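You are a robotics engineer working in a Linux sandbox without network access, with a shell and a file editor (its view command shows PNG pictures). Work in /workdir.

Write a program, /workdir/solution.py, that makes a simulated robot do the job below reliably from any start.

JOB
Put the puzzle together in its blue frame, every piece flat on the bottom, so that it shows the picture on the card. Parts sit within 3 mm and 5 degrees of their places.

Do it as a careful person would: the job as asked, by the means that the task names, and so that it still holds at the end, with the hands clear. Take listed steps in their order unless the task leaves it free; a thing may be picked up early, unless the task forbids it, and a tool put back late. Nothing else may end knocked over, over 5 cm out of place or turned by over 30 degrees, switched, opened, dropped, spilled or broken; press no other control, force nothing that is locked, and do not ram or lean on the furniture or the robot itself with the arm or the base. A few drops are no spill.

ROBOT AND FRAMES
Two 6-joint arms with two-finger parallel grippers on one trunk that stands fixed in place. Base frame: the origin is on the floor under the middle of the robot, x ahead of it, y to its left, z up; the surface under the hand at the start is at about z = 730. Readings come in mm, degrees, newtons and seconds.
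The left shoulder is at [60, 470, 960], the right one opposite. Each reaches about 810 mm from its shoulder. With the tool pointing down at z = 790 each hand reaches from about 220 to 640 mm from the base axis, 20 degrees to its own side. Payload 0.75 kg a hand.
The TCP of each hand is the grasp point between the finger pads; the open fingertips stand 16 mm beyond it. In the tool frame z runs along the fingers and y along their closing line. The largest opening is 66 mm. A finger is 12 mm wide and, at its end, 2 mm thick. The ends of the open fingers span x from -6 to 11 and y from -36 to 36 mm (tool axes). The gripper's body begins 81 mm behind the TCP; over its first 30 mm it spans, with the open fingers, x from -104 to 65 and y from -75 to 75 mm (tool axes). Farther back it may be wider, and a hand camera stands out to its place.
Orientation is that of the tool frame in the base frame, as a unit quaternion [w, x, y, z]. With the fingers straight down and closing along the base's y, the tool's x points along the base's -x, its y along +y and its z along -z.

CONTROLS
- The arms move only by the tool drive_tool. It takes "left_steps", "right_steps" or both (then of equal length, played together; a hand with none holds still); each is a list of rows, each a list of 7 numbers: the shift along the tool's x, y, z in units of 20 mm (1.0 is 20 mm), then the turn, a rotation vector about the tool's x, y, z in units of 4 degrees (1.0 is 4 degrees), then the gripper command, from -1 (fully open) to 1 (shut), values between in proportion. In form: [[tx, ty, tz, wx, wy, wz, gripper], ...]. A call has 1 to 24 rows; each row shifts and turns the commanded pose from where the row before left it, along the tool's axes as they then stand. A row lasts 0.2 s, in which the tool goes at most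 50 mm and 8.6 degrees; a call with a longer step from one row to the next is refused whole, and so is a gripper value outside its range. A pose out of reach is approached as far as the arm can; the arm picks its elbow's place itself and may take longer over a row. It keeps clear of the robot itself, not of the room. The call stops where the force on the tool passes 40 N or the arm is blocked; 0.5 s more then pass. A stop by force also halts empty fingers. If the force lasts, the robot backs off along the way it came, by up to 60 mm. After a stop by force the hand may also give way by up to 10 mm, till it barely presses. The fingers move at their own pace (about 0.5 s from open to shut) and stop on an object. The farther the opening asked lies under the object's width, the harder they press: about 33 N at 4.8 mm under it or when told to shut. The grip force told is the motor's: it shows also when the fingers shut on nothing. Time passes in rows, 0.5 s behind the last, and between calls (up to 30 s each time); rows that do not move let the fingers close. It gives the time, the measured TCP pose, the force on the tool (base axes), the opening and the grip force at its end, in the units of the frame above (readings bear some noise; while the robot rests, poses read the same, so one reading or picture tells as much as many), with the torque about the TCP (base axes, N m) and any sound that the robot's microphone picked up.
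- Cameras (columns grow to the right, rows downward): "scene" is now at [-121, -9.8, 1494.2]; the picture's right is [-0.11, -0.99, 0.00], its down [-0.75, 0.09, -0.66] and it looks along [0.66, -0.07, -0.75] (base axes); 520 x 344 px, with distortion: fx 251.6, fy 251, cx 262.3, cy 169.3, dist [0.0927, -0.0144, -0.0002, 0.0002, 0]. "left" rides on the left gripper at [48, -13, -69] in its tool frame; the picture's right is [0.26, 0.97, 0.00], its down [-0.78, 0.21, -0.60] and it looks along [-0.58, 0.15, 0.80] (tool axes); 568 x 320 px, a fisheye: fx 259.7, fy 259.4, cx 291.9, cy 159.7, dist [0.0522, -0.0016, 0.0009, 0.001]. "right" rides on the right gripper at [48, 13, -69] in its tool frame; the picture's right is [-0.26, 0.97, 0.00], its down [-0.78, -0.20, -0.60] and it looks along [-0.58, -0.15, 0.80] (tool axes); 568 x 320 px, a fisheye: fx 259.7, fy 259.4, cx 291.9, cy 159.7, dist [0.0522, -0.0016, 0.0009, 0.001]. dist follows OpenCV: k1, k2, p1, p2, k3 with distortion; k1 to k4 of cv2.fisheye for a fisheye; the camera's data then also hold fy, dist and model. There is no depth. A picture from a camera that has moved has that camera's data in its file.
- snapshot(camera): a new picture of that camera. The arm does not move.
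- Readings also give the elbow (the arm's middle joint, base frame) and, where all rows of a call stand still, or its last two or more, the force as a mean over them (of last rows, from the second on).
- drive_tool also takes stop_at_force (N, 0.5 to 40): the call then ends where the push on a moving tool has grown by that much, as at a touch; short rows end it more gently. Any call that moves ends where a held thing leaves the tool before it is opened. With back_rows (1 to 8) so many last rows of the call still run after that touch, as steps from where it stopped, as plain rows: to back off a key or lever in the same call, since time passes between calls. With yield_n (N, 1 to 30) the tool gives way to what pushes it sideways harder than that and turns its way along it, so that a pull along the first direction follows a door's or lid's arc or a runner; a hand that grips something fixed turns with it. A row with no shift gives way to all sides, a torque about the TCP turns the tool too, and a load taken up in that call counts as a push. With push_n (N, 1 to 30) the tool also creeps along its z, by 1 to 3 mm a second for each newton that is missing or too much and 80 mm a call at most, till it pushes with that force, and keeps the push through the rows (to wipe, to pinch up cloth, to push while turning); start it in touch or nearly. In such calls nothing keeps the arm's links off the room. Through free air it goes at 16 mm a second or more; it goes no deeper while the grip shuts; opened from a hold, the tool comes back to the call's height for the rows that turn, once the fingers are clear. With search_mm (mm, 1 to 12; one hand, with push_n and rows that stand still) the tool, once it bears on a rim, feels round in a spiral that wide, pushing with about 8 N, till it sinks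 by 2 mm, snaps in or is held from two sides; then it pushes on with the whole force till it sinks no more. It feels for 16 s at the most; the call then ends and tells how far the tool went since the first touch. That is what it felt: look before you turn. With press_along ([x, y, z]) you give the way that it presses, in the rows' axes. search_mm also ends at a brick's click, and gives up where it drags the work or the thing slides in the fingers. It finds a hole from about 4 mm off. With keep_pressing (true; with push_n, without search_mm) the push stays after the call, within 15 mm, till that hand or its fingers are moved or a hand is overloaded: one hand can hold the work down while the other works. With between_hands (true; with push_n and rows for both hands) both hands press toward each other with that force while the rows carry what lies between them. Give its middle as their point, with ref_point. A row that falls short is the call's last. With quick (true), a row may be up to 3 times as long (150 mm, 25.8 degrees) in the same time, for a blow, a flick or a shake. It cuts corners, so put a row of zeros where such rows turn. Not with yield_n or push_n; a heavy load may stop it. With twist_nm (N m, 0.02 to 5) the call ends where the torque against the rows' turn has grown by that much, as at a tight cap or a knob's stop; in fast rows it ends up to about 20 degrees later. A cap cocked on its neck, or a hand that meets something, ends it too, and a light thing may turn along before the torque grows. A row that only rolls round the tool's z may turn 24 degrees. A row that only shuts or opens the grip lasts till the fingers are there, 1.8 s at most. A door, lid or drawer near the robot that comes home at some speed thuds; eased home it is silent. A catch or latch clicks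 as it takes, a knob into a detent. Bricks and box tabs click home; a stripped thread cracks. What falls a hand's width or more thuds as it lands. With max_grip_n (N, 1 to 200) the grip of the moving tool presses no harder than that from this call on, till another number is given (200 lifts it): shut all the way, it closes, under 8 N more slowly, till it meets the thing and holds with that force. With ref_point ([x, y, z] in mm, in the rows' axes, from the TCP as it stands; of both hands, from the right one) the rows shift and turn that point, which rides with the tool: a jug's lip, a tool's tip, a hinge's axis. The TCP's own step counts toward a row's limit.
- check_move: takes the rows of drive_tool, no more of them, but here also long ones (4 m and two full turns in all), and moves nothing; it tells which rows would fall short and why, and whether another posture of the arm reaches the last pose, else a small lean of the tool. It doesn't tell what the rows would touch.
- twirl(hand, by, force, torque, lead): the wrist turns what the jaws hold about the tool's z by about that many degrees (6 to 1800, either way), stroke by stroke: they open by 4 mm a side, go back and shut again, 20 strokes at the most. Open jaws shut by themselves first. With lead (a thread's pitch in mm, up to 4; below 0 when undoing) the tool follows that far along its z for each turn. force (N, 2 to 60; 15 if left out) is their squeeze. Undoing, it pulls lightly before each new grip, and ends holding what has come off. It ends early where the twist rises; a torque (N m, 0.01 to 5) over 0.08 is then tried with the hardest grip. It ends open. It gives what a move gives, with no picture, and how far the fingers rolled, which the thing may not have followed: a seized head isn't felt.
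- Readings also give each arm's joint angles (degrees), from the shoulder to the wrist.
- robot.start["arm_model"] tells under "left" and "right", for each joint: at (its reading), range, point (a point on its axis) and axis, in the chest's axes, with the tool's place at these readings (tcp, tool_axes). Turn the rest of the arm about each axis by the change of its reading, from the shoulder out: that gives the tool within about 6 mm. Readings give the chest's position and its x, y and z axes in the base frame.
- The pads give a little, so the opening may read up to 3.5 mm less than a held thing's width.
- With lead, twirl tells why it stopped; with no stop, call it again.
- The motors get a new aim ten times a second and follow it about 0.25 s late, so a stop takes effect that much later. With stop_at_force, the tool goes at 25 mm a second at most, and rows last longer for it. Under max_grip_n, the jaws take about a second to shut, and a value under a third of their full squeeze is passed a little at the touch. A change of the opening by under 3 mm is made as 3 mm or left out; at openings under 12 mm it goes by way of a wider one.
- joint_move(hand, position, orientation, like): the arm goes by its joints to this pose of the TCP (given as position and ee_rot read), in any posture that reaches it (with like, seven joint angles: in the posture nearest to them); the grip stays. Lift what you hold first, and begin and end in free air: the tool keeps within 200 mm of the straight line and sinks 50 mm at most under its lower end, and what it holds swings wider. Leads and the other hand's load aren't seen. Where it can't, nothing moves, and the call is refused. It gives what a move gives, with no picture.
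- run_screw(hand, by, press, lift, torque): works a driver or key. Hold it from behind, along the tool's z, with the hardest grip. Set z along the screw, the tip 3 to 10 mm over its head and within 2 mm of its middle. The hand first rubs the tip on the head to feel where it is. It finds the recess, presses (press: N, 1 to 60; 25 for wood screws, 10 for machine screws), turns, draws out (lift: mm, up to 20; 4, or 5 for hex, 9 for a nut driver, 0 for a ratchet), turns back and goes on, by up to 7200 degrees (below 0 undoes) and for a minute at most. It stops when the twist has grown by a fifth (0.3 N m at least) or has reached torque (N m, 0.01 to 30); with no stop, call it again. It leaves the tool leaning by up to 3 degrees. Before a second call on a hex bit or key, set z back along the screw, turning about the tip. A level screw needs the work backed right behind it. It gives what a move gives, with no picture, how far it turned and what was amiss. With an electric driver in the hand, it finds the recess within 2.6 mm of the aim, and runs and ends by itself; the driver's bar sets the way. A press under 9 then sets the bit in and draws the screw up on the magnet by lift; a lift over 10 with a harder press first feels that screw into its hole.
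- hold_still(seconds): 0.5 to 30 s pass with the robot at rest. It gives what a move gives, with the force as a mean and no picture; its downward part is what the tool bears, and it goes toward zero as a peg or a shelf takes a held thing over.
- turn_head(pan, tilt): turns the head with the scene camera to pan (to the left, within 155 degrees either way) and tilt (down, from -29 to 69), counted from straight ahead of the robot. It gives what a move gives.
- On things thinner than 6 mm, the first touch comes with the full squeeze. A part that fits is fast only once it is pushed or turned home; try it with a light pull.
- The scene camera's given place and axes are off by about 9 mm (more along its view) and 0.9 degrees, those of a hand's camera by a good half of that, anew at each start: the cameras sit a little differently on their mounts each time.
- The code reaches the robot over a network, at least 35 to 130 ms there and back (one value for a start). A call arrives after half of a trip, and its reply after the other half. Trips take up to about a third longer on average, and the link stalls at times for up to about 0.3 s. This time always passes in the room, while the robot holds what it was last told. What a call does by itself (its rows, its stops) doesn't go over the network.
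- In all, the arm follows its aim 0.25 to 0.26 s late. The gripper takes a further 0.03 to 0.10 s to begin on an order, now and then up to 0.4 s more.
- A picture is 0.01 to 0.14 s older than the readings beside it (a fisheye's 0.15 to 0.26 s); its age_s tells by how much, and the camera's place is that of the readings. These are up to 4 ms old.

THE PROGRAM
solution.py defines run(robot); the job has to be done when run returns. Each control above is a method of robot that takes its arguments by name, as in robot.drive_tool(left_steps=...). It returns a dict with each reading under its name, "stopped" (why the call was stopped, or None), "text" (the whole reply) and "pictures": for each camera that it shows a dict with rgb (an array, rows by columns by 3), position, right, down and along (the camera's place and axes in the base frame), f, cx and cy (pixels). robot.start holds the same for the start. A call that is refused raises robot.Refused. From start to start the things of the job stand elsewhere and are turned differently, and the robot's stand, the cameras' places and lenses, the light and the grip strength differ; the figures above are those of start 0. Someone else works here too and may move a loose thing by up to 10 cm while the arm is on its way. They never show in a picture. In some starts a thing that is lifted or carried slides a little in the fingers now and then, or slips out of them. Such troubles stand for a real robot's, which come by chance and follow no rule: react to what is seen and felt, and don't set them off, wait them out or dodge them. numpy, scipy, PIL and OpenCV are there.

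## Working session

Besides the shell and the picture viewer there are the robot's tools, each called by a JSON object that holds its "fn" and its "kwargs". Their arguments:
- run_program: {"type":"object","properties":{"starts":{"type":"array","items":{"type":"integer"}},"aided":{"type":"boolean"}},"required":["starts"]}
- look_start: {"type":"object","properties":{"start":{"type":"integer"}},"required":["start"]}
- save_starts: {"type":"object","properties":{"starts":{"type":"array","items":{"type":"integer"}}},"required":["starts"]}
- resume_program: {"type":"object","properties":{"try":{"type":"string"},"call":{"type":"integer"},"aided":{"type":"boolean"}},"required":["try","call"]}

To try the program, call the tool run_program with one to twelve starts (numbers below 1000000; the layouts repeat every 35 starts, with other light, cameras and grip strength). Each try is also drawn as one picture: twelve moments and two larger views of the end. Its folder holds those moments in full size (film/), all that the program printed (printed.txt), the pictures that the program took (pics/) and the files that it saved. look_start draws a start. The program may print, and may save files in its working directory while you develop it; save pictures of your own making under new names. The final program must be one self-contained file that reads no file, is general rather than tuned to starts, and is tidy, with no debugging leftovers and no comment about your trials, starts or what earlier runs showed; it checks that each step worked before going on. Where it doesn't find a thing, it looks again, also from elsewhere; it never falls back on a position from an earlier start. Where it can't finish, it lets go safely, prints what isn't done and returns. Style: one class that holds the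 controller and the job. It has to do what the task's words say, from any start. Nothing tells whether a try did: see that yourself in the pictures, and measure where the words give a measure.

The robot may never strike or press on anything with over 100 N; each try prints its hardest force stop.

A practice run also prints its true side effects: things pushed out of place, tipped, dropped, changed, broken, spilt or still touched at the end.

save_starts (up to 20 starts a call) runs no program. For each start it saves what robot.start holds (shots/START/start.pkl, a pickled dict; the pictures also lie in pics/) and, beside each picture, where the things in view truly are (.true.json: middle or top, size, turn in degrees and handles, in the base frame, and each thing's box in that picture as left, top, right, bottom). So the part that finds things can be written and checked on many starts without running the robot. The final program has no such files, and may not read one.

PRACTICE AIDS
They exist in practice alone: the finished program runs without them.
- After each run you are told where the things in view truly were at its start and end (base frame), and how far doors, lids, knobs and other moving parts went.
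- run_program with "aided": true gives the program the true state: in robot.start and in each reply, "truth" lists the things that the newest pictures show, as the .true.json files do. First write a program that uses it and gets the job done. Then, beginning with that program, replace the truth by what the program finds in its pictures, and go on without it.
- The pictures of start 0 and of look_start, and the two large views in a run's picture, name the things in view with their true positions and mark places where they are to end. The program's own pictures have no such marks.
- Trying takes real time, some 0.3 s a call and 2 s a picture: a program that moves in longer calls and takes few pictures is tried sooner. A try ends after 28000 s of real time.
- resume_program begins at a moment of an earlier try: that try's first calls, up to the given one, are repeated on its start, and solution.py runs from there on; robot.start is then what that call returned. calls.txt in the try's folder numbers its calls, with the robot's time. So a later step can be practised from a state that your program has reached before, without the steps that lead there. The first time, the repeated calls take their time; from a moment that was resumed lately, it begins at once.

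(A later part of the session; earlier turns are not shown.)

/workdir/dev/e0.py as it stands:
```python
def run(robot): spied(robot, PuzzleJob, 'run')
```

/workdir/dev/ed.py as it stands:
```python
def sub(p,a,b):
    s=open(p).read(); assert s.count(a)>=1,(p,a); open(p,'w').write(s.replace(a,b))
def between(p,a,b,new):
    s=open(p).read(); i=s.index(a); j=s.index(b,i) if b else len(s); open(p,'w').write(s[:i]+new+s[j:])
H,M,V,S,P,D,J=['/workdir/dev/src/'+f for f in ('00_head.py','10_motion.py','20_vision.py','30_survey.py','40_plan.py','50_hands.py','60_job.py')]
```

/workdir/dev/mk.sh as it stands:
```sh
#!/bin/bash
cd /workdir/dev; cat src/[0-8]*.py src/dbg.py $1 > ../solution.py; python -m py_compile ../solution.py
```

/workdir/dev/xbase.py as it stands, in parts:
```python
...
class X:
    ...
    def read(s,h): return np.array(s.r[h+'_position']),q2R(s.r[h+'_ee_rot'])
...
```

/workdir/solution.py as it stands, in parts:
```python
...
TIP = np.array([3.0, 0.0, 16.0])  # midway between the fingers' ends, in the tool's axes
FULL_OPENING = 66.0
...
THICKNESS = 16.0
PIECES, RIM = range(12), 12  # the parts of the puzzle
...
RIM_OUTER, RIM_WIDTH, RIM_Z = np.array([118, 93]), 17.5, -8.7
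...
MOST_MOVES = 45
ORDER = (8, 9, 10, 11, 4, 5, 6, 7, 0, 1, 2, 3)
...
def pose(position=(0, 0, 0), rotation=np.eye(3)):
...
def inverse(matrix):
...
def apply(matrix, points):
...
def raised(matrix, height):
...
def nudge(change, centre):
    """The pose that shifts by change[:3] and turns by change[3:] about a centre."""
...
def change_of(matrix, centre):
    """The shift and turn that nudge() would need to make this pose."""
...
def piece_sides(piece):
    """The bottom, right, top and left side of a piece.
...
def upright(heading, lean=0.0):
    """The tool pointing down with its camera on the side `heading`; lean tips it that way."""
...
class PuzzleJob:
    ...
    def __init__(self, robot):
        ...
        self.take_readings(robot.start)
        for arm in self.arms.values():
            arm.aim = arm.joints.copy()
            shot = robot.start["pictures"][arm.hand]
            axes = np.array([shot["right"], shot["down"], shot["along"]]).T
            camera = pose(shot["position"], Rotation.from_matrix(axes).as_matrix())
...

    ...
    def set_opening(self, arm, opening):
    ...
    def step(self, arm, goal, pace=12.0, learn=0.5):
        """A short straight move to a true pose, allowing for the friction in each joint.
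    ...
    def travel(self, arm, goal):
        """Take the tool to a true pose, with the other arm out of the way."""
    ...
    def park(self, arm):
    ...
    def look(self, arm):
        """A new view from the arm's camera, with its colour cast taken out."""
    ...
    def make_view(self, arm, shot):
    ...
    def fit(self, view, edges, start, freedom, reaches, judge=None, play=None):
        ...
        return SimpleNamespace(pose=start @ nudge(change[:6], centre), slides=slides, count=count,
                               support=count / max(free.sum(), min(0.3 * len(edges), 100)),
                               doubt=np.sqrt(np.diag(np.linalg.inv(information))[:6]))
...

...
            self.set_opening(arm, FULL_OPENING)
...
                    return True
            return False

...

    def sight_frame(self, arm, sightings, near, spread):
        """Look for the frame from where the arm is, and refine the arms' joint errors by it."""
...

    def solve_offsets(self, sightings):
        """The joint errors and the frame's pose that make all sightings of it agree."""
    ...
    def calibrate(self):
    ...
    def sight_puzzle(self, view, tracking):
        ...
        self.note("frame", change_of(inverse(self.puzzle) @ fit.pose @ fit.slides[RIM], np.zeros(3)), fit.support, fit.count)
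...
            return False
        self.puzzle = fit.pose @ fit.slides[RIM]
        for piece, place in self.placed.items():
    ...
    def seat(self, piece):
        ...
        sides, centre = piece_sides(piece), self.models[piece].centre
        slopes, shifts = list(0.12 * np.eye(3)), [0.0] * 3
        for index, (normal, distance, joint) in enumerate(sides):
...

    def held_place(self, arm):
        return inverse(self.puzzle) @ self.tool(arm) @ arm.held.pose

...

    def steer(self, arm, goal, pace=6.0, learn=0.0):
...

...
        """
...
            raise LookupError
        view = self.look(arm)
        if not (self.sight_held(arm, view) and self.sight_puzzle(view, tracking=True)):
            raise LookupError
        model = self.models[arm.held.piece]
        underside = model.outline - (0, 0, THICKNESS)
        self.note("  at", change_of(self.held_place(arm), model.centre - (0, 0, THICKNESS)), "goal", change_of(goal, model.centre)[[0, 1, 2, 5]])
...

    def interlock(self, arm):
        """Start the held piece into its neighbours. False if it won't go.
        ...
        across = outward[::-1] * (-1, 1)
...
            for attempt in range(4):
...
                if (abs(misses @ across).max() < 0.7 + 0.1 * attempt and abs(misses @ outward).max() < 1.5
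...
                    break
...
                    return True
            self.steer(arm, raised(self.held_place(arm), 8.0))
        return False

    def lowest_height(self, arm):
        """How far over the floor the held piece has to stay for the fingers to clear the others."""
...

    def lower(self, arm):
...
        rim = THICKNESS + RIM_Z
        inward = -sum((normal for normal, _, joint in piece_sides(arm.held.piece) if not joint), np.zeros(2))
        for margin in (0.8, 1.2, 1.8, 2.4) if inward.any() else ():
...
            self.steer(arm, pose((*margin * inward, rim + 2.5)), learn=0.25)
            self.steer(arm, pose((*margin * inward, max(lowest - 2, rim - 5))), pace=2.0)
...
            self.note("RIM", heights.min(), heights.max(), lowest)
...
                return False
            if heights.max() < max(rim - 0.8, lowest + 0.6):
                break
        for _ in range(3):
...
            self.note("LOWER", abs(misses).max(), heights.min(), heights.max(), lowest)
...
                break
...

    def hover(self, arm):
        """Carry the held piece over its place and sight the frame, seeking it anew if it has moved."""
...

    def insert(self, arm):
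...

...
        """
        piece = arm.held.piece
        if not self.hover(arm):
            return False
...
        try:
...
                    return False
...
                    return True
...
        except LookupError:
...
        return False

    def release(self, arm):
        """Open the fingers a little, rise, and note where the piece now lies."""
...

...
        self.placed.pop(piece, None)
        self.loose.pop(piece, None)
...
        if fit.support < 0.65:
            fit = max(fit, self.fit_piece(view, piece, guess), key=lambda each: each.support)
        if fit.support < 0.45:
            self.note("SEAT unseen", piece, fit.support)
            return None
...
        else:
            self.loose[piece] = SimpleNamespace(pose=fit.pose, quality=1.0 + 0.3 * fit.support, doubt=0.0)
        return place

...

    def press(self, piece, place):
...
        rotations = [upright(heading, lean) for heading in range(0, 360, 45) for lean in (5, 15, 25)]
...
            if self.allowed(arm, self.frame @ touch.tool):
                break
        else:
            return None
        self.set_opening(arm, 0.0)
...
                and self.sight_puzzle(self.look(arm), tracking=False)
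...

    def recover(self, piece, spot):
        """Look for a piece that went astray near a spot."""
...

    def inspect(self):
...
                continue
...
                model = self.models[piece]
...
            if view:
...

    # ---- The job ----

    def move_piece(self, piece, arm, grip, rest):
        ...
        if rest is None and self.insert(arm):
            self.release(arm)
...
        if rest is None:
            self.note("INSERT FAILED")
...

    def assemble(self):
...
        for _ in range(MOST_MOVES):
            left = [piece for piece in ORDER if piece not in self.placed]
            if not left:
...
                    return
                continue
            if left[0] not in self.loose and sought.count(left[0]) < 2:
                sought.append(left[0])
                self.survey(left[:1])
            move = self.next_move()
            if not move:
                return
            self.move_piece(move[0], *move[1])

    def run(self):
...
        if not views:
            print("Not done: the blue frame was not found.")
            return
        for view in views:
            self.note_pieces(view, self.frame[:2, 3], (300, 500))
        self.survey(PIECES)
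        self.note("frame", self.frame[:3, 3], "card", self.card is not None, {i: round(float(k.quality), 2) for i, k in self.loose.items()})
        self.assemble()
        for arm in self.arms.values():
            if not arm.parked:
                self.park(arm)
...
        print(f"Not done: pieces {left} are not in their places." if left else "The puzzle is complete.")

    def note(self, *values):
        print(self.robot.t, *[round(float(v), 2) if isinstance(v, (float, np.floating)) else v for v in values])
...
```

```bash
cd /workdir/dev; python - <<'E'
from ed import *
sub(V,"max(free.sum(), 0.3 * len(edges))","max(free.sum(), min(0.3 * len(edges), 100))")
between(S,"    def sight_frame(","    def solve_offsets",'''    def find_fingertips(self, arm):
        """Calibrate the camera's mount, over the light table if the first picture won't do."""
        if self.calibrate_mount(arm, self.make_view(arm, self.robot.start["pictures"][arm.hand])):
            return True
        self.set_opening(arm, FULL_OPENING)
        for heading, (x, y) in itertools.product((180, 90, -90), ((400, 100), (380, 250))):
            tool = pose((x, y if arm.hand == "left" else -y - 250, 840), upright(heading))
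            if self.travel(arm, tool) and self.calibrate_mount(arm, self.look(arm)):
                return True
        return False

    def sight_frame(self, arm, sightings, near, spread):
        """Look for the frame from where the arm is, and refine the arms' joint errors by it."""
        view = self.look(arm)
        fit = self.find_frame(view, near, spread)
        if fit:
            sightings.append((arm, arm.joints, inverse(view.camera) @ fit.pose))
            self.solve_offsets(sightings)
        return view, fit

''')
sub(S,'''        for arm in self.arms.values():
            arm.mounted = False
            self.set_opening(arm, FULL_OPENING)
''','''        for arm in self.arms.values():
            self.set_opening(arm, FULL_OPENING)
''')
between(S,"    def find_fingertips(","    def sight_frame",'''    def find_fingertips(self):
        """Calibrate both cameras' mounts, over the light table where the first picture won't do."""
        def over_table(arm):
            self.set_opening(arm, FULL_OPENING)
            for heading, (x, y) in itertools.product((180, 90, -90), ((400, 100), (380, 250))):
                tool = pose((x, y if arm.hand == "left" else -y - 250, 840), upright(heading))
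                if self.travel(arm, tool) and self.calibrate_mount(arm, self.look(arm)):
                    return True
            return False

        unknown = [arm for hand, arm in self.arms.items()
                   if not self.calibrate_mount(arm, self.make_view(arm, self.robot.start["pictures"][hand]))]
        return all(over_table(arm) for arm in unknown)

''')
sub(D,"if fit.support < 0.3:\n            return False\n        self.puzzle","if fit.support < 0.35:\n            return False\n        self.puzzle")
sub(D,"list(0.3 * np.eye(3))","list(0.12 * np.eye(3))")
between(D,"    def held_place(","    def interlock",'''    def held_place(self, arm):
        return inverse(self.puzzle) @ self.tool(arm) @ arm.held.pose

    def held_heights(self, arm):
        """The heights of the held piece's underside over the frame's floor."""
        return apply(self.held_place(arm), self.models[arm.held.piece].outline)[:, 2]

    def steer(self, arm, goal, pace=6.0, learn=0.0):
        """Step the held piece to a pose in the frame and look. How far its underside is off sideways.

        Raises LookupError if the arm is stopped, or the piece or the frame is no longer seen.
        """
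        if not self.step(arm, self.puzzle @ goal @ inverse(arm.held.pose), pace, learn):
            raise LookupError
        view = self.look(arm)
        if not (self.sight_held(arm, view) and self.sight_puzzle(view, tracking=True)):
            raise LookupError
        model = self.models[arm.held.piece]
        underside = model.outline - (0, 0, THICKNESS)
        self.note("  at", change_of(self.held_place(arm), model.centre - (0, 0, THICKNESS)), "goal", change_of(goal, model.centre)[[0, 1, 2, 5]])
        return (apply(self.held_place(arm), underside) - apply(goal, underside))[:, :2]

''')
between(D,"        for aside in (0, 0, 0, 0.6","    def lowest_height",'''        for aside in (0, 0, 0.6, -0.6, 0, 1.0, -1.0):
            for attempt in range(4):
                misses = self.steer(arm, over_seat(aside, -1.8, 3.0), learn=0.5)
                if (abs(misses @ across).max() < 0.7 + 0.1 * attempt and abs(misses @ outward).max() < 1.5
                        and self.held_heights(arm).max() < THICKNESS + 5.5):
                    break
            for ahead, press, depth in ((1.5, 5.0, 2.5), (0.0, 6.0, 1.8)):
                self.steer(arm, over_seat(aside, ahead, -press), pace=0.8)
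                self.note("SWEEP", ahead, self.held_heights(arm).min(), self.held_heights(arm).max())
                if self.held_heights(arm).max() < THICKNESS - depth:
                    return True
            self.steer(arm, raised(self.held_place(arm), 8.0))
        return False

''')
between(D,"    def lower(","    def hover",'''    def lower(self, arm):
        """Take the held piece past the rim and as far down as the fingers allow. False if it hangs
        on the top of a neighbour."""
        rim = THICKNESS + RIM_Z
        inward = -sum((normal for normal, _, joint in piece_sides(arm.held.piece) if not joint), np.zeros(2))
        for margin in (0.8, 1.2, 1.8, 2.4) if inward.any() else ():
            lowest = self.lowest_height(arm)
            self.steer(arm, pose((*margin * inward, rim + 2.5)), learn=0.25)
            self.steer(arm, pose((*margin * inward, max(lowest - 2, rim - 5))), pace=2.0)
            heights = self.held_heights(arm)
            self.note("RIM", heights.min(), heights.max(), lowest)
            if heights.max() > THICKNESS - 1:
                return False
            if heights.max() < max(rim - 0.8, lowest + 0.6):
                break
        for _ in range(3):
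            lowest = self.lowest_height(arm)
            misses = self.steer(arm, pose((0, 0, lowest - 0.3)), pace=3.0, learn=0.25)
            heights = self.held_heights(arm)
            self.note("LOWER", abs(misses).max(), heights.min(), heights.max(), lowest)
            if heights.max() > THICKNESS - 1 or (heights.min() < lowest + 1.0 and abs(misses).max() < 1.0):
                break
        return heights.max() < THICKNESS - 1

''')
between(D,"    def insert(","    def release",'''    def insert(self, arm):
        """Bring the held piece into its place. False if it isn't in.

        A piece that is hooked into others is never drawn out again, for it would lift them too.
        """
        piece = arm.held.piece
        if not self.hover(arm):
            return False
        alone = not any(joint and joint[2] in self.placed for _, _, joint in piece_sides(piece))
        try:
            for _ in range(2):
                self.steer(arm, raised(self.seat(piece), THICKNESS + 9), pace=8, learn=0.7)
                if not (alone or self.interlock(arm)):
                    return False
                if self.lower(arm):
                    return True
                self.steer(arm, raised(self.held_place(arm), 12.0))
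        except LookupError:
            return self.held_heights(arm).max() < THICKNESS - 2.5
        return False

''')
between(J,"    def sight_seat(","    def recover",'''    def book(self, view, piece, guess):
        """Fit a piece at its seat, or else near a guess, and book it as placed if it lies flat
        between its neighbours, otherwise as loose. Its pose in the frame, or None if it isn't seen."""
        self.placed.pop(piece, None)
        self.loose.pop(piece, None)
        model, seat = self.models[piece], self.seat(piece)
        fit = self.fit_piece(view, piece, self.puzzle @ seat, coarse=False)
        if fit.support < 0.65:
            fit = max(fit, self.fit_piece(view, piece, guess), key=lambda each: each.support)
        if fit.support < 0.45:
            self.note("SEAT unseen", piece, fit.support)
            return None
        place = inverse(self.puzzle) @ fit.pose
        self.note("SEAT", piece, change_of(place, model.centre), fit.support, apply(place, model.outline)[:, 2].max())
        if apply(place, model.outline)[:, 2].max() < 2.0 and self.distance(piece, inverse(seat) @ place) < 3.5:
            self.placed[piece] = nudge(change_of(place, model.centre) * (1, 1, 0, 0, 0, 1), model.centre)
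        else:
            self.loose[piece] = SimpleNamespace(pose=fit.pose, quality=1.0 + 0.3 * fit.support, doubt=0.0)
        return place

    def distance(self, piece, place):
        """How far a pose is from the piece's place, in mm; a turn counts in the tolerances' ratio."""
        x, y, _, _, _, yaw = change_of(place, self.models[piece].centre)
        return max(np.hypot(x, y), abs(yaw) * 3 / 5)

    def press(self, piece, place):
        """Press a piece down with shut fingers and push it to its place. The arm used, or None."""
        spot = self.models[piece].centre + np.r_[np.clip(place[2, :2] * 150, -9, 9), 0]
        rotations = [upright(heading, lean) for heading in range(0, 360, 45) for lean in (5, 15, 25)]
        touches = [SimpleNamespace(tool=pose(spot - rotation @ TIP, rotation)) for rotation in rotations]
        choices = [(3 * touch.tool[2, 0] + self.effort(arm, self.frame @ touch.tool) / 100, arm, touch)
                   for arm in self.arms.values() for touch in touches]
        for _, arm, touch in self.options(piece, self.frame, choices, loose=False)[:6]:
            if self.allowed(arm, self.frame @ touch.tool):
                break
        else:
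            return None
        self.set_opening(arm, 0.0)
        self.puzzle, (x, y, height) = self.frame, apply(place, spot) - spot
        if (self.travel(arm, self.frame @ pose((x, y, 32)) @ touch.tool)
                and self.sight_puzzle(self.look(arm), tracking=False)
                and self.step(arm, self.puzzle @ pose((x, y, height + 5)) @ touch.tool)
                and self.step(arm, self.puzzle @ pose((x, y, -6)) @ touch.tool, pace=2.5, learn=0)):
            aim = wanted = (inverse(self.puzzle) @ self.tool(arm) @ inverse(touch.tool))[:2, 3] - (x, y)
            for _ in range(3):
                self.step(arm, self.puzzle @ pose((*aim, -6)) @ touch.tool, pace=1.5, learn=0)
                miss = wanted - (inverse(self.puzzle) @ self.tool(arm) @ inverse(touch.tool))[:2, 3]
                self.note("SHOVE", x, y, miss)
                if np.linalg.norm(miss) < 0.8:
                    break
                aim = aim + miss
        self.rise(arm, 40)
        self.set_opening(arm, FULL_OPENING)
        return arm

    def settle(self, arm, piece, guess):
        """Check a piece in the frame from where the arm is, and press it home if it stands proud
        or lies off its place."""
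        for attempt in range(4):
            view = self.look(arm)
            place = self.book(view, piece, guess) if self.sight_puzzle(view, tracking=False) else None
            if place is None:
                return self.recover(piece, apply(guess, self.models[piece].centre))
            distance = self.distance(piece, place)
            near_seat = self.distance(piece, inverse(self.seat(piece)) @ place) < 6
            if (piece in self.placed and distance < 2.2) or attempt == 3 or not near_seat or (
                    apply(place, self.models[piece].centre)[2] > 11):
                return None
            self.note("PRESS", piece)
            guess, arm = self.puzzle @ place, self.press(piece, place)
            if not arm:
                return None

''')
between(J,"    def inspect(","    # ---- The job",'''    def inspect(self):
        """Look at each piece in the frame from close above, and correct those that need it."""
        due = list(self.placed)
        for variant, aside in itertools.product(range(3), (-50, 50)):
            group = [piece for piece in due if self.models[piece].centre[0] * aside > 0]
            view = group and self.view_spot(apply(self.frame, (aside, 0, 0)), 160, variant, (15, 25))
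            self.puzzle = self.frame
            if not view or not self.sight_puzzle(view, tracking=False):
                continue
            for piece in group:
                model = self.models[piece]
                fit = self.fit_piece(view, piece, self.puzzle @ self.placed[piece], coarse=False)
                place = inverse(self.puzzle) @ fit.pose
                self.note("CHECKED", piece, change_of(place, model.centre), fit.support, fit.doubt)
                if (fit.support > 0.45 and apply(place, model.outline)[:, 2].max() < 2.0 + 2 * fit.doubt[2]
                        and self.distance(piece, self.placed[piece]) < 2.2):
                    due.remove(piece)
        for piece in due:
            self.note("DOUBTED", piece)
            view = self.view_spot(apply(self.frame, self.models[piece].centre), 130, leans=(5, 15, 25))
            if view:
                self.puzzle = self.frame
                self.settle(view.arm, piece, self.frame @ self.placed[piece])
        return not due

''')
sub(J,'''            self.release(arm)
            return self.settle(arm, piece)
''','''            self.release(arm)
            return self.settle(arm, piece, self.loose[piece].pose)
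''')
between(J,"    def assemble(","    def note(",'''    def assemble(self):
        """Put in all the pieces, and inspect the puzzle till it is right."""
        sought, inspections = [], 0
        for _ in range(MOST_MOVES):
            left = [piece for piece in ORDER if piece not in self.placed]
            if not left:
                inspections += 1
                if inspections > 3 or self.inspect():
                    return
                continue
            if left[0] not in self.loose and sought.count(left[0]) < 2:
                sought.append(left[0])
                self.survey(left[:1])
            move = self.next_move()
            if not move:
                return
            self.move_piece(move[0], *move[1])

    def run(self):
        views = self.find_fingertips() and self.calibrate()
        if not views:
            print("Not done: the blue frame was not found.")
            return
        for view in views:
            self.note_pieces(view, self.frame[:2, 3], (300, 500))
        self.survey(PIECES)
        self.note("frame", self.frame[:3, 3], "card", self.card is not None, {i: round(float(k.quality), 2) for i, k in self.loose.items()})
        self.assemble()
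        for arm in self.arms.values():
            if not arm.parked:
                self.park(arm)
        left = [piece for piece in PIECES if piece not in self.placed or self.distance(piece, self.placed[piece]) > 3]
        print(f"Not done: pieces {left} are not in their places." if left else "The puzzle is complete.")

''')
E
cat > sm.py <<'E'
import sys,glob,re
V='-v' in sys.argv
for n in sys.argv[1:]:
  for d in sorted(glob.glob(f'/workdir/runs/{n}*')):
    try: L=open(d+'/notes.txt').read().split('\n')
    except: print('#####',d,'no notes'); continue
    moves=[]; head=[]; cur=dict(x=head)
    for l in L:
        w=l.split()
        if len(w)<2 or w[0]=='snap': continue
        l=re.sub(r' +',' ',l)
        if w[1]=='==':
            cur=dict(t=w[0],h=f"{w[3]}{w[4][0]}{'*' if 'True' in l else ''}",p=0,a=0,s=0,r=0,seat='',x=[]); moves.append(cur)
        elif w[1]=='frame' and 'card' in l:
            q=eval(l[l.index('{'):]); head.append(l[:l.index('{')]+f" n {len(q)} weak { {k:v for k,v in q.items() if v<1.0} }")
        elif w[1] in('frame','shut','LOWER','CHECKED','SHOVE') or w[0]=='CHECK': pass
        elif w[1]=='held':
            v=list(map(float,l[l.index('[')+1:l.index(']')].split()))
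            if max(map(abs,v[:3]))>3.5 or max(map(abs,v[3:]))>6 or float(w[-1])<0.5: cur['x'].append(l[:70])
        elif w[1]=='pick': cur['p']+=1
        elif w[1]=='at': cur['a']+=1
        elif w[1]=='SWEEP': cur['s']+=1
        elif w[1]=='RIM': cur['r']+=1
        elif w[1]=='SEAT' and w[2]!='unseen' and not cur['seat'] and float(w[-1])<2: cur['seat']=l
        elif w[0]=='STOP': cur['x'].append('STOP '+('short' if w[1]=='None' else l[15:85]))
        else: cur['x'].append(l[:80])
    print('#####',d.split('/')[-1],*head[:6],'|',open(d+'/printed.txt').read().strip()[-300:])
    print('  ',' '.join(f"{m['h']}:{m['p']}/{m['a']}/{m['s']}" for m in moves))
    for m in moves:
        x=[y for i,y in enumerate(m['x']) if i==0 or y[:12]!=m['x'][i-1][:12]]
        if x: print('    ',m['t'],m['h'],'; '.join(x[:9 if not V else 99]),'...' if len(x)>9 else '')
E
./mk.sh e0.py; python -m pyflakes ../solution.py 2>/dev/null | head
```

```text
(no output)
```

{"fn": "run_program", "kwargs": {"starts": [0,2,3,14,7,9]}}

```text
start 0: the program ran to its end; ended at 1290 s after 1370 calls; force stops 0; side effects: none; picture: runs/019_start0/film.png
truly, at the start (base frame, mm): puzzle piece middle [315.0, 137.0, 747.0], turned -67.0 degrees; puzzle piece middle [325.0, -30.0, 747.0], turned 104.0 degrees; puzzle piece middle [458.0, -497.0, 747.0], turned -57.0 degrees; puzzle piece middle [556.0, -19.0, 747.0], turned 111.0 degrees; puzzle piece middle [569.0, -600.0, 746.0], turned -85.0 degrees; puzzle piece middle [327.0, -506.0, 747.0], turned -90.0 degrees; puzzle piece middle [629.0, 133.0, 743.0], turned -177.0 degrees; puzzle piece middle [414.0, -635.0, 738.0], turned -105.0 degrees; puzzle piece middle [499.0, 127.0, 747.0], turned 86.0 degrees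; puzzle piece middle [416.0, 51.0, 747.0], turned -14.0 degrees; puzzle piece middle [605.0, -378.0, 746.0], turned -10.0 degrees; puzzle piece middle [340.0, -427.0, 747.0], turned -103.0 degrees; puzzle frame middle [430.0, -225.0, 745.0], turned -90.0 degrees; cream project board middle [430.0, -225.0, 737.0], turned -90.0 degrees
truly, at the end (base frame, mm): puzzle piece middle [383.0, -152.0, 752.0], turned -90.0 degrees; puzzle piece middle [433.0, -146.0, 752.0], turned -90.0 degrees; puzzle piece middle [484.0, -153.0, 752.0], turned -90.0 degrees; puzzle piece middle [390.0, -196.0, 752.0], turned -90.0 degrees; puzzle piece middle [433.0, -196.0, 752.0], turned -90.0 degrees; puzzle piece middle [477.0, -196.0, 752.0], turned -90.0 degrees; puzzle piece middle [382.0, -247.0, 752.0], turned -91.0 degrees; puzzle piece middle [433.0, -247.0, 752.0], turned -90.0 degrees; puzzle piece middle [484.0, -247.0, 752.0], turned -90.0 degrees; puzzle piece middle [388.0, -296.0, 752.0], turned -90.0 degrees; puzzle piece middle [433.0, -290.0, 752.0], turned -91.0 degrees; puzzle piece middle [477.0, -297.0, 752.0], turned -90.0 degrees; puzzle frame middle [433.0, -223.0, 745.0], turned -90.0 degrees; cream project board middle [432.0, -224.0, 737.0], turned -90.0 degrees
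placed 11 cpu 34 sim 1290.1 calls 1370

start 2: the program ran to its end; ended at 1352 s after 1408 calls; force stops 1, the hardest at 40 N; side effects: none; picture: runs/019_start2/film.png
truly, at the start (base frame, mm): puzzle piece middle [273.0, 158.0, 747.0], turned -80.0 degrees; puzzle piece middle [270.0, 46.0, 747.0], turned -176.0 degrees; puzzle piece middle [387.0, -369.0, 747.0], turned 7.0 degrees; puzzle piece middle [518.0, -4.0, 747.0], turned 56.0 degrees; puzzle piece middle [485.0, -453.0, 747.0], turned -96.0 degrees; puzzle piece middle [367.0, -481.0, 747.0], turned 56.0 degrees; puzzle piece middle [364.0, 103.0, 747.0], turned 61.0 degrees; puzzle piece middle [337.0, -580.0, 738.0], turned 89.0 degrees; puzzle piece middle [346.0, 282.0, 738.0], turned -119.0 degrees; puzzle piece middle [567.0, 147.0, 744.0], turned 46.0 degrees; puzzle piece middle [541.0, -312.0, 747.0], turned 173.0 degrees; puzzle piece middle [289.0, -338.0, 747.0], turned 0.0 degrees; puzzle frame middle [380.0, -175.0, 745.0], turned -90.0 degrees; cream project board middle [380.0, -175.0, 737.0], turned -90.0 degrees
truly, at the end (base frame, mm): puzzle piece middle [333.0, -102.0, 752.0], turned -90.0 degrees; puzzle piece middle [383.0, -95.0, 752.0], turned -90.0 degrees; puzzle piece middle [434.0, -102.0, 752.0], turned -90.0 degrees; puzzle piece middle [340.0, -145.0, 752.0], turned -90.0 degrees; puzzle piece middle [383.0, -145.0, 752.0], turned -90.0 degrees; puzzle piece middle [428.0, -145.0, 752.0], turned -90.0 degrees; puzzle piece middle [333.0, -196.0, 752.0], turned -90.0 degrees; puzzle piece middle [383.0, -196.0, 752.0], turned -90.0 degrees; puzzle piece middle [434.0, -196.0, 752.0], turned -90.0 degrees; puzzle piece middle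 [340.0, -245.0, 752.0], turned -90.0 degrees; puzzle piece middle [383.0, -239.0, 752.0], turned -90.0 degrees; puzzle piece middle [428.0, -245.0, 752.0], turned -90.0 degrees
placed 11 cpu 35 sim 1352.3 calls 1408

start 3: the program ran to its end; ended at 909 s after 850 calls; force stops 0; side effects: none; picture: runs/019_start3/film.png
truly, at the start (base frame, mm): puzzle piece middle [304.0, 100.0, 747.0], turned -83.0 degrees; puzzle piece middle [592.0, -198.0, 747.0], turned -51.0 degrees; puzzle piece middle [455.0, -400.0, 747.0], turned 122.0 degrees; puzzle piece middle [419.0, 180.0, 738.0], turned 142.0 degrees; puzzle piece middle [448.0, -677.0, 738.0], turned -147.0 degrees; puzzle piece middle [338.0, -585.0, 747.0], turned 95.0 degrees; puzzle piece middle [618.0, 187.0, 738.0], turned 36.0 degrees; puzzle piece middle [587.0, -538.0, 747.0], turned 11.0 degrees; puzzle piece middle [527.0, -26.0, 747.0], turned 18.0 degrees; puzzle piece middle [396.0, -25.0, 747.0], turned -70.0 degrees; puzzle piece middle [535.0, -413.0, 747.0], turned -94.0 degrees; puzzle piece middle [352.0, -399.0, 747.0], turned -20.0 degrees; puzzle frame middle [430.0, -225.0, 745.0], turned -90.0 degrees; cream project board middle [430.0, -225.0, 737.0], turned -90.0 degrees
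truly, at the end (base frame, mm): puzzle piece middle [380.0, -154.0, 752.0], turned -90.0 degrees; puzzle piece middle [430.0, -147.0, 752.0], turned -90.0 degrees; puzzle piece middle [482.0, -153.0, 752.0], turned -89.0 degrees; puzzle piece middle [387.0, -197.0, 752.0], turned -90.0 degrees; puzzle piece middle [431.0, -197.0, 752.0], turned -89.0 degrees; puzzle piece middle [475.0, -197.0, 752.0], turned -90.0 degrees; puzzle piece middle [381.0, -248.0, 752.0], turned -90.0 degrees; puzzle piece middle [431.0, -248.0, 752.0], turned -90.0 degrees; puzzle piece middle [482.0, -248.0, 752.0], turned -90.0 degrees; puzzle piece middle [388.0, -298.0, 752.0], turned -90.0 degrees; puzzle piece middle [432.0, -291.0, 752.0], turned -89.0 degrees; puzzle piece middle [476.0, -297.0, 752.0], turned -90.0 degrees; puzzle frame middle [431.0, -224.0, 745.0], turned -90.0 degrees; cream project board middle [430.0, -225.0, 737.0], turned -90.0 degrees
placed 9 cpu 45 sim 909.2 calls 850

start 14: the program ran to its end; ended at 1351 s after 1420 calls; force stops 0; side effects: none; picture: runs/019_start14/film.png
truly, at the start (base frame, mm): puzzle piece middle [283.0, 156.0, 747.0], turned 29.0 degrees; puzzle piece middle [275.0, 70.0, 747.0], turned 104.0 degrees; puzzle piece middle [405.0, -291.0, 747.0], turned -97.0 degrees; puzzle piece middle [408.0, 172.0, 747.0], turned 75.0 degrees; puzzle piece middle [507.0, -501.0, 746.0], turned 28.0 degrees; puzzle piece middle [275.0, -442.0, 747.0], turned 1.0 degrees; puzzle piece middle [464.0, 284.0, 738.0], turned -54.0 degrees; puzzle piece middle [357.0, -468.0, 747.0], turned -16.0 degrees; puzzle piece middle [537.0, 47.0, 747.0], turned -63.0 degrees; puzzle piece middle [285.0, 262.0, 744.0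], turned -79.0 degrees; puzzle piece middle [511.0, -297.0, 747.0], turned 153.0 degrees; puzzle piece middle [535.0, -163.0, 747.0], turned 53.0 degrees; box of coloured card middle [245.0, -930.0, 769.0], turned -180.0 degrees
truly, at the end (base frame, mm): puzzle piece middle [333.0, -52.0, 752.0], turned -90.0 degrees; puzzle piece middle [383.0, -45.0, 752.0], turned -90.0 degrees; puzzle piece middle [434.0, -52.0, 752.0], turned -90.0 degrees; puzzle piece middle [339.0, -95.0, 752.0], turned -90.0 degrees; puzzle piece middle [383.0, -95.0, 752.0], turned -90.0 degrees; puzzle piece middle [427.0, -95.0, 752.0], turned -90.0 degrees; puzzle piece middle [332.0, -146.0, 752.0], turned -91.0 degrees; puzzle piece middle [382.0, -146.0, 752.0], turned -90.0 degrees; puzzle piece middle [434.0, -146.0, 752.0], turned -90.0 degrees; puzzle piece middle [338.0, -195.0, 752.0], turned -90.0 degrees; puzzle piece middle [382.0, -189.0, 752.0], turned -91.0 degrees; puzzle piece middle [427.0, -196.0, 752.0], turned -90.0 degrees
placed 11 cpu 39 sim 1351.2 calls 1420

start 7: the program ran to its end; ended at 1104 s after 1009 calls; force stops 0; side effects: none; picture: runs/019_start7/film.png
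truly, at the start (base frame, mm): puzzle piece middle [320.0, 182.0, 747.0], turned 159.0 degrees; puzzle piece middle [325.0, 20.0, 747.0], turned 104.0 degrees; puzzle piece middle [580.0, -164.0, 747.0], turned -150.0 degrees; puzzle piece middle [621.0, 187.0, 743.0], turned -36.0 degrees; puzzle piece middle [573.0, -502.0, 747.0], turned 29.0 degrees; puzzle piece middle [325.0, -556.0, 745.0], turned -134.0 degrees; puzzle piece middle [430.0, 135.0, 747.0], turned -11.0 degrees; puzzle piece middle [430.0, -485.0, 747.0], turned 98.0 degrees; puzzle piece middle [541.0, 98.0, 747.0], turned 161.0 degrees; puzzle piece middle [429.0, 227.0, 738.0], turned 2.0 degrees; puzzle piece middle [457.0, -401.0, 747.0], turned -83.0 degrees; puzzle piece middle [386.0, -359.0, 747.0], turned 180.0 degrees; puzzle frame middle [430.0, -175.0, 745.0], turned -90.0 degrees; cream project board middle [430.0, -175.0, 737.0], turned -90.0 degrees
truly, at the end (base frame, mm): puzzle piece middle [381.0, -103.0, 752.0], turned -90.0 degrees; puzzle piece middle [432.0, -97.0, 752.0], turned -90.0 degrees; puzzle piece middle [483.0, -104.0, 752.0], turned -90.0 degrees; puzzle piece middle [388.0, -147.0, 752.0], turned -90.0 degrees; puzzle piece middle [432.0, -147.0, 752.0], turned -90.0 degrees; puzzle piece middle [476.0, -147.0, 752.0], turned -90.0 degrees; puzzle piece middle [381.0, -198.0, 752.0], turned -91.0 degrees; puzzle piece middle [432.0, -199.0, 752.0], turned -90.0 degrees; puzzle piece middle [483.0, -199.0, 752.0], turned -90.0 degrees; puzzle piece middle [387.0, -248.0, 752.0], turned -90.0 degrees; puzzle piece middle [432.0, -241.0, 752.0], turned -91.0 degrees; puzzle piece middle [476.0, -248.0, 752.0], turned -90.0 degrees
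placed 9 cpu 50 sim 1104.1 calls 1009

start 9: the program ran to its end; ended at 901 s after 793 calls; force stops 0; side effects: none; picture: runs/019_start9/film.png
truly, at the start (base frame, mm): puzzle piece middle [325.0, 65.0, 747.0], turned 142.0 degrees; puzzle piece middle [325.0, -30.0, 747.0], turned 104.0 degrees; puzzle piece middle [444.0, -400.0, 747.0], turned -148.0 degrees; puzzle piece middle [537.0, -49.0, 747.0], turned -57.0 degrees; puzzle piece middle [398.0, -670.0, 738.0], turned 149.0 degrees; puzzle piece middle [304.0, -582.0, 747.0], turned -180.0 degrees; puzzle piece middle [505.0, 210.0, 738.0], turned -165.0 degrees; puzzle piece middle [549.0, -676.0, 738.0], turned -85.0 degrees; puzzle piece middle [628.0, 80.0, 743.0], turned -15.0 degrees; puzzle piece middle [426.0, 53.0, 747.0], turned -117.0 degrees; puzzle piece middle [597.0, -481.0, 747.0], turned -68.0 degrees; puzzle piece middle [371.0, -486.0, 747.0], turned 90.0 degrees; puzzle frame middle [430.0, -225.0, 745.0], turned -90.0 degrees; cream project board middle [430.0, -225.0, 737.0], turned -90.0 degrees
truly, at the end (base frame, mm): puzzle piece middle [381.0, -153.0, 752.0], turned -90.0 degrees; puzzle piece middle [431.0, -147.0, 752.0], turned -90.0 degrees; puzzle piece middle [482.0, -154.0, 752.0], turned -90.0 degrees; puzzle piece middle [387.0, -197.0, 752.0], turned -90.0 degrees; puzzle piece middle [431.0, -197.0, 752.0], turned -90.0 degrees; puzzle piece middle [476.0, -197.0, 752.0], turned -90.0 degrees; puzzle piece middle [380.0, -248.0, 752.0], turned -91.0 degrees; puzzle piece middle [431.0, -248.0, 752.0], turned -90.0 degrees; puzzle piece middle [482.0, -248.0, 752.0], turned -90.0 degrees; puzzle piece middle [387.0, -298.0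, 752.0], turned -90.0 degrees; puzzle piece middle [431.0, -291.0, 752.0], turned -90.0 degrees; puzzle piece middle [476.0, -298.0, 752.0], turned -90.0 degrees; puzzle frame middle [431.0, -224.0, 745.0], turned -90.0 degrees; cream project board middle [430.0, -225.0, 737.0], turned -90.0 degrees
placed 9 cpu 43 sim 900.4 calls 793
```

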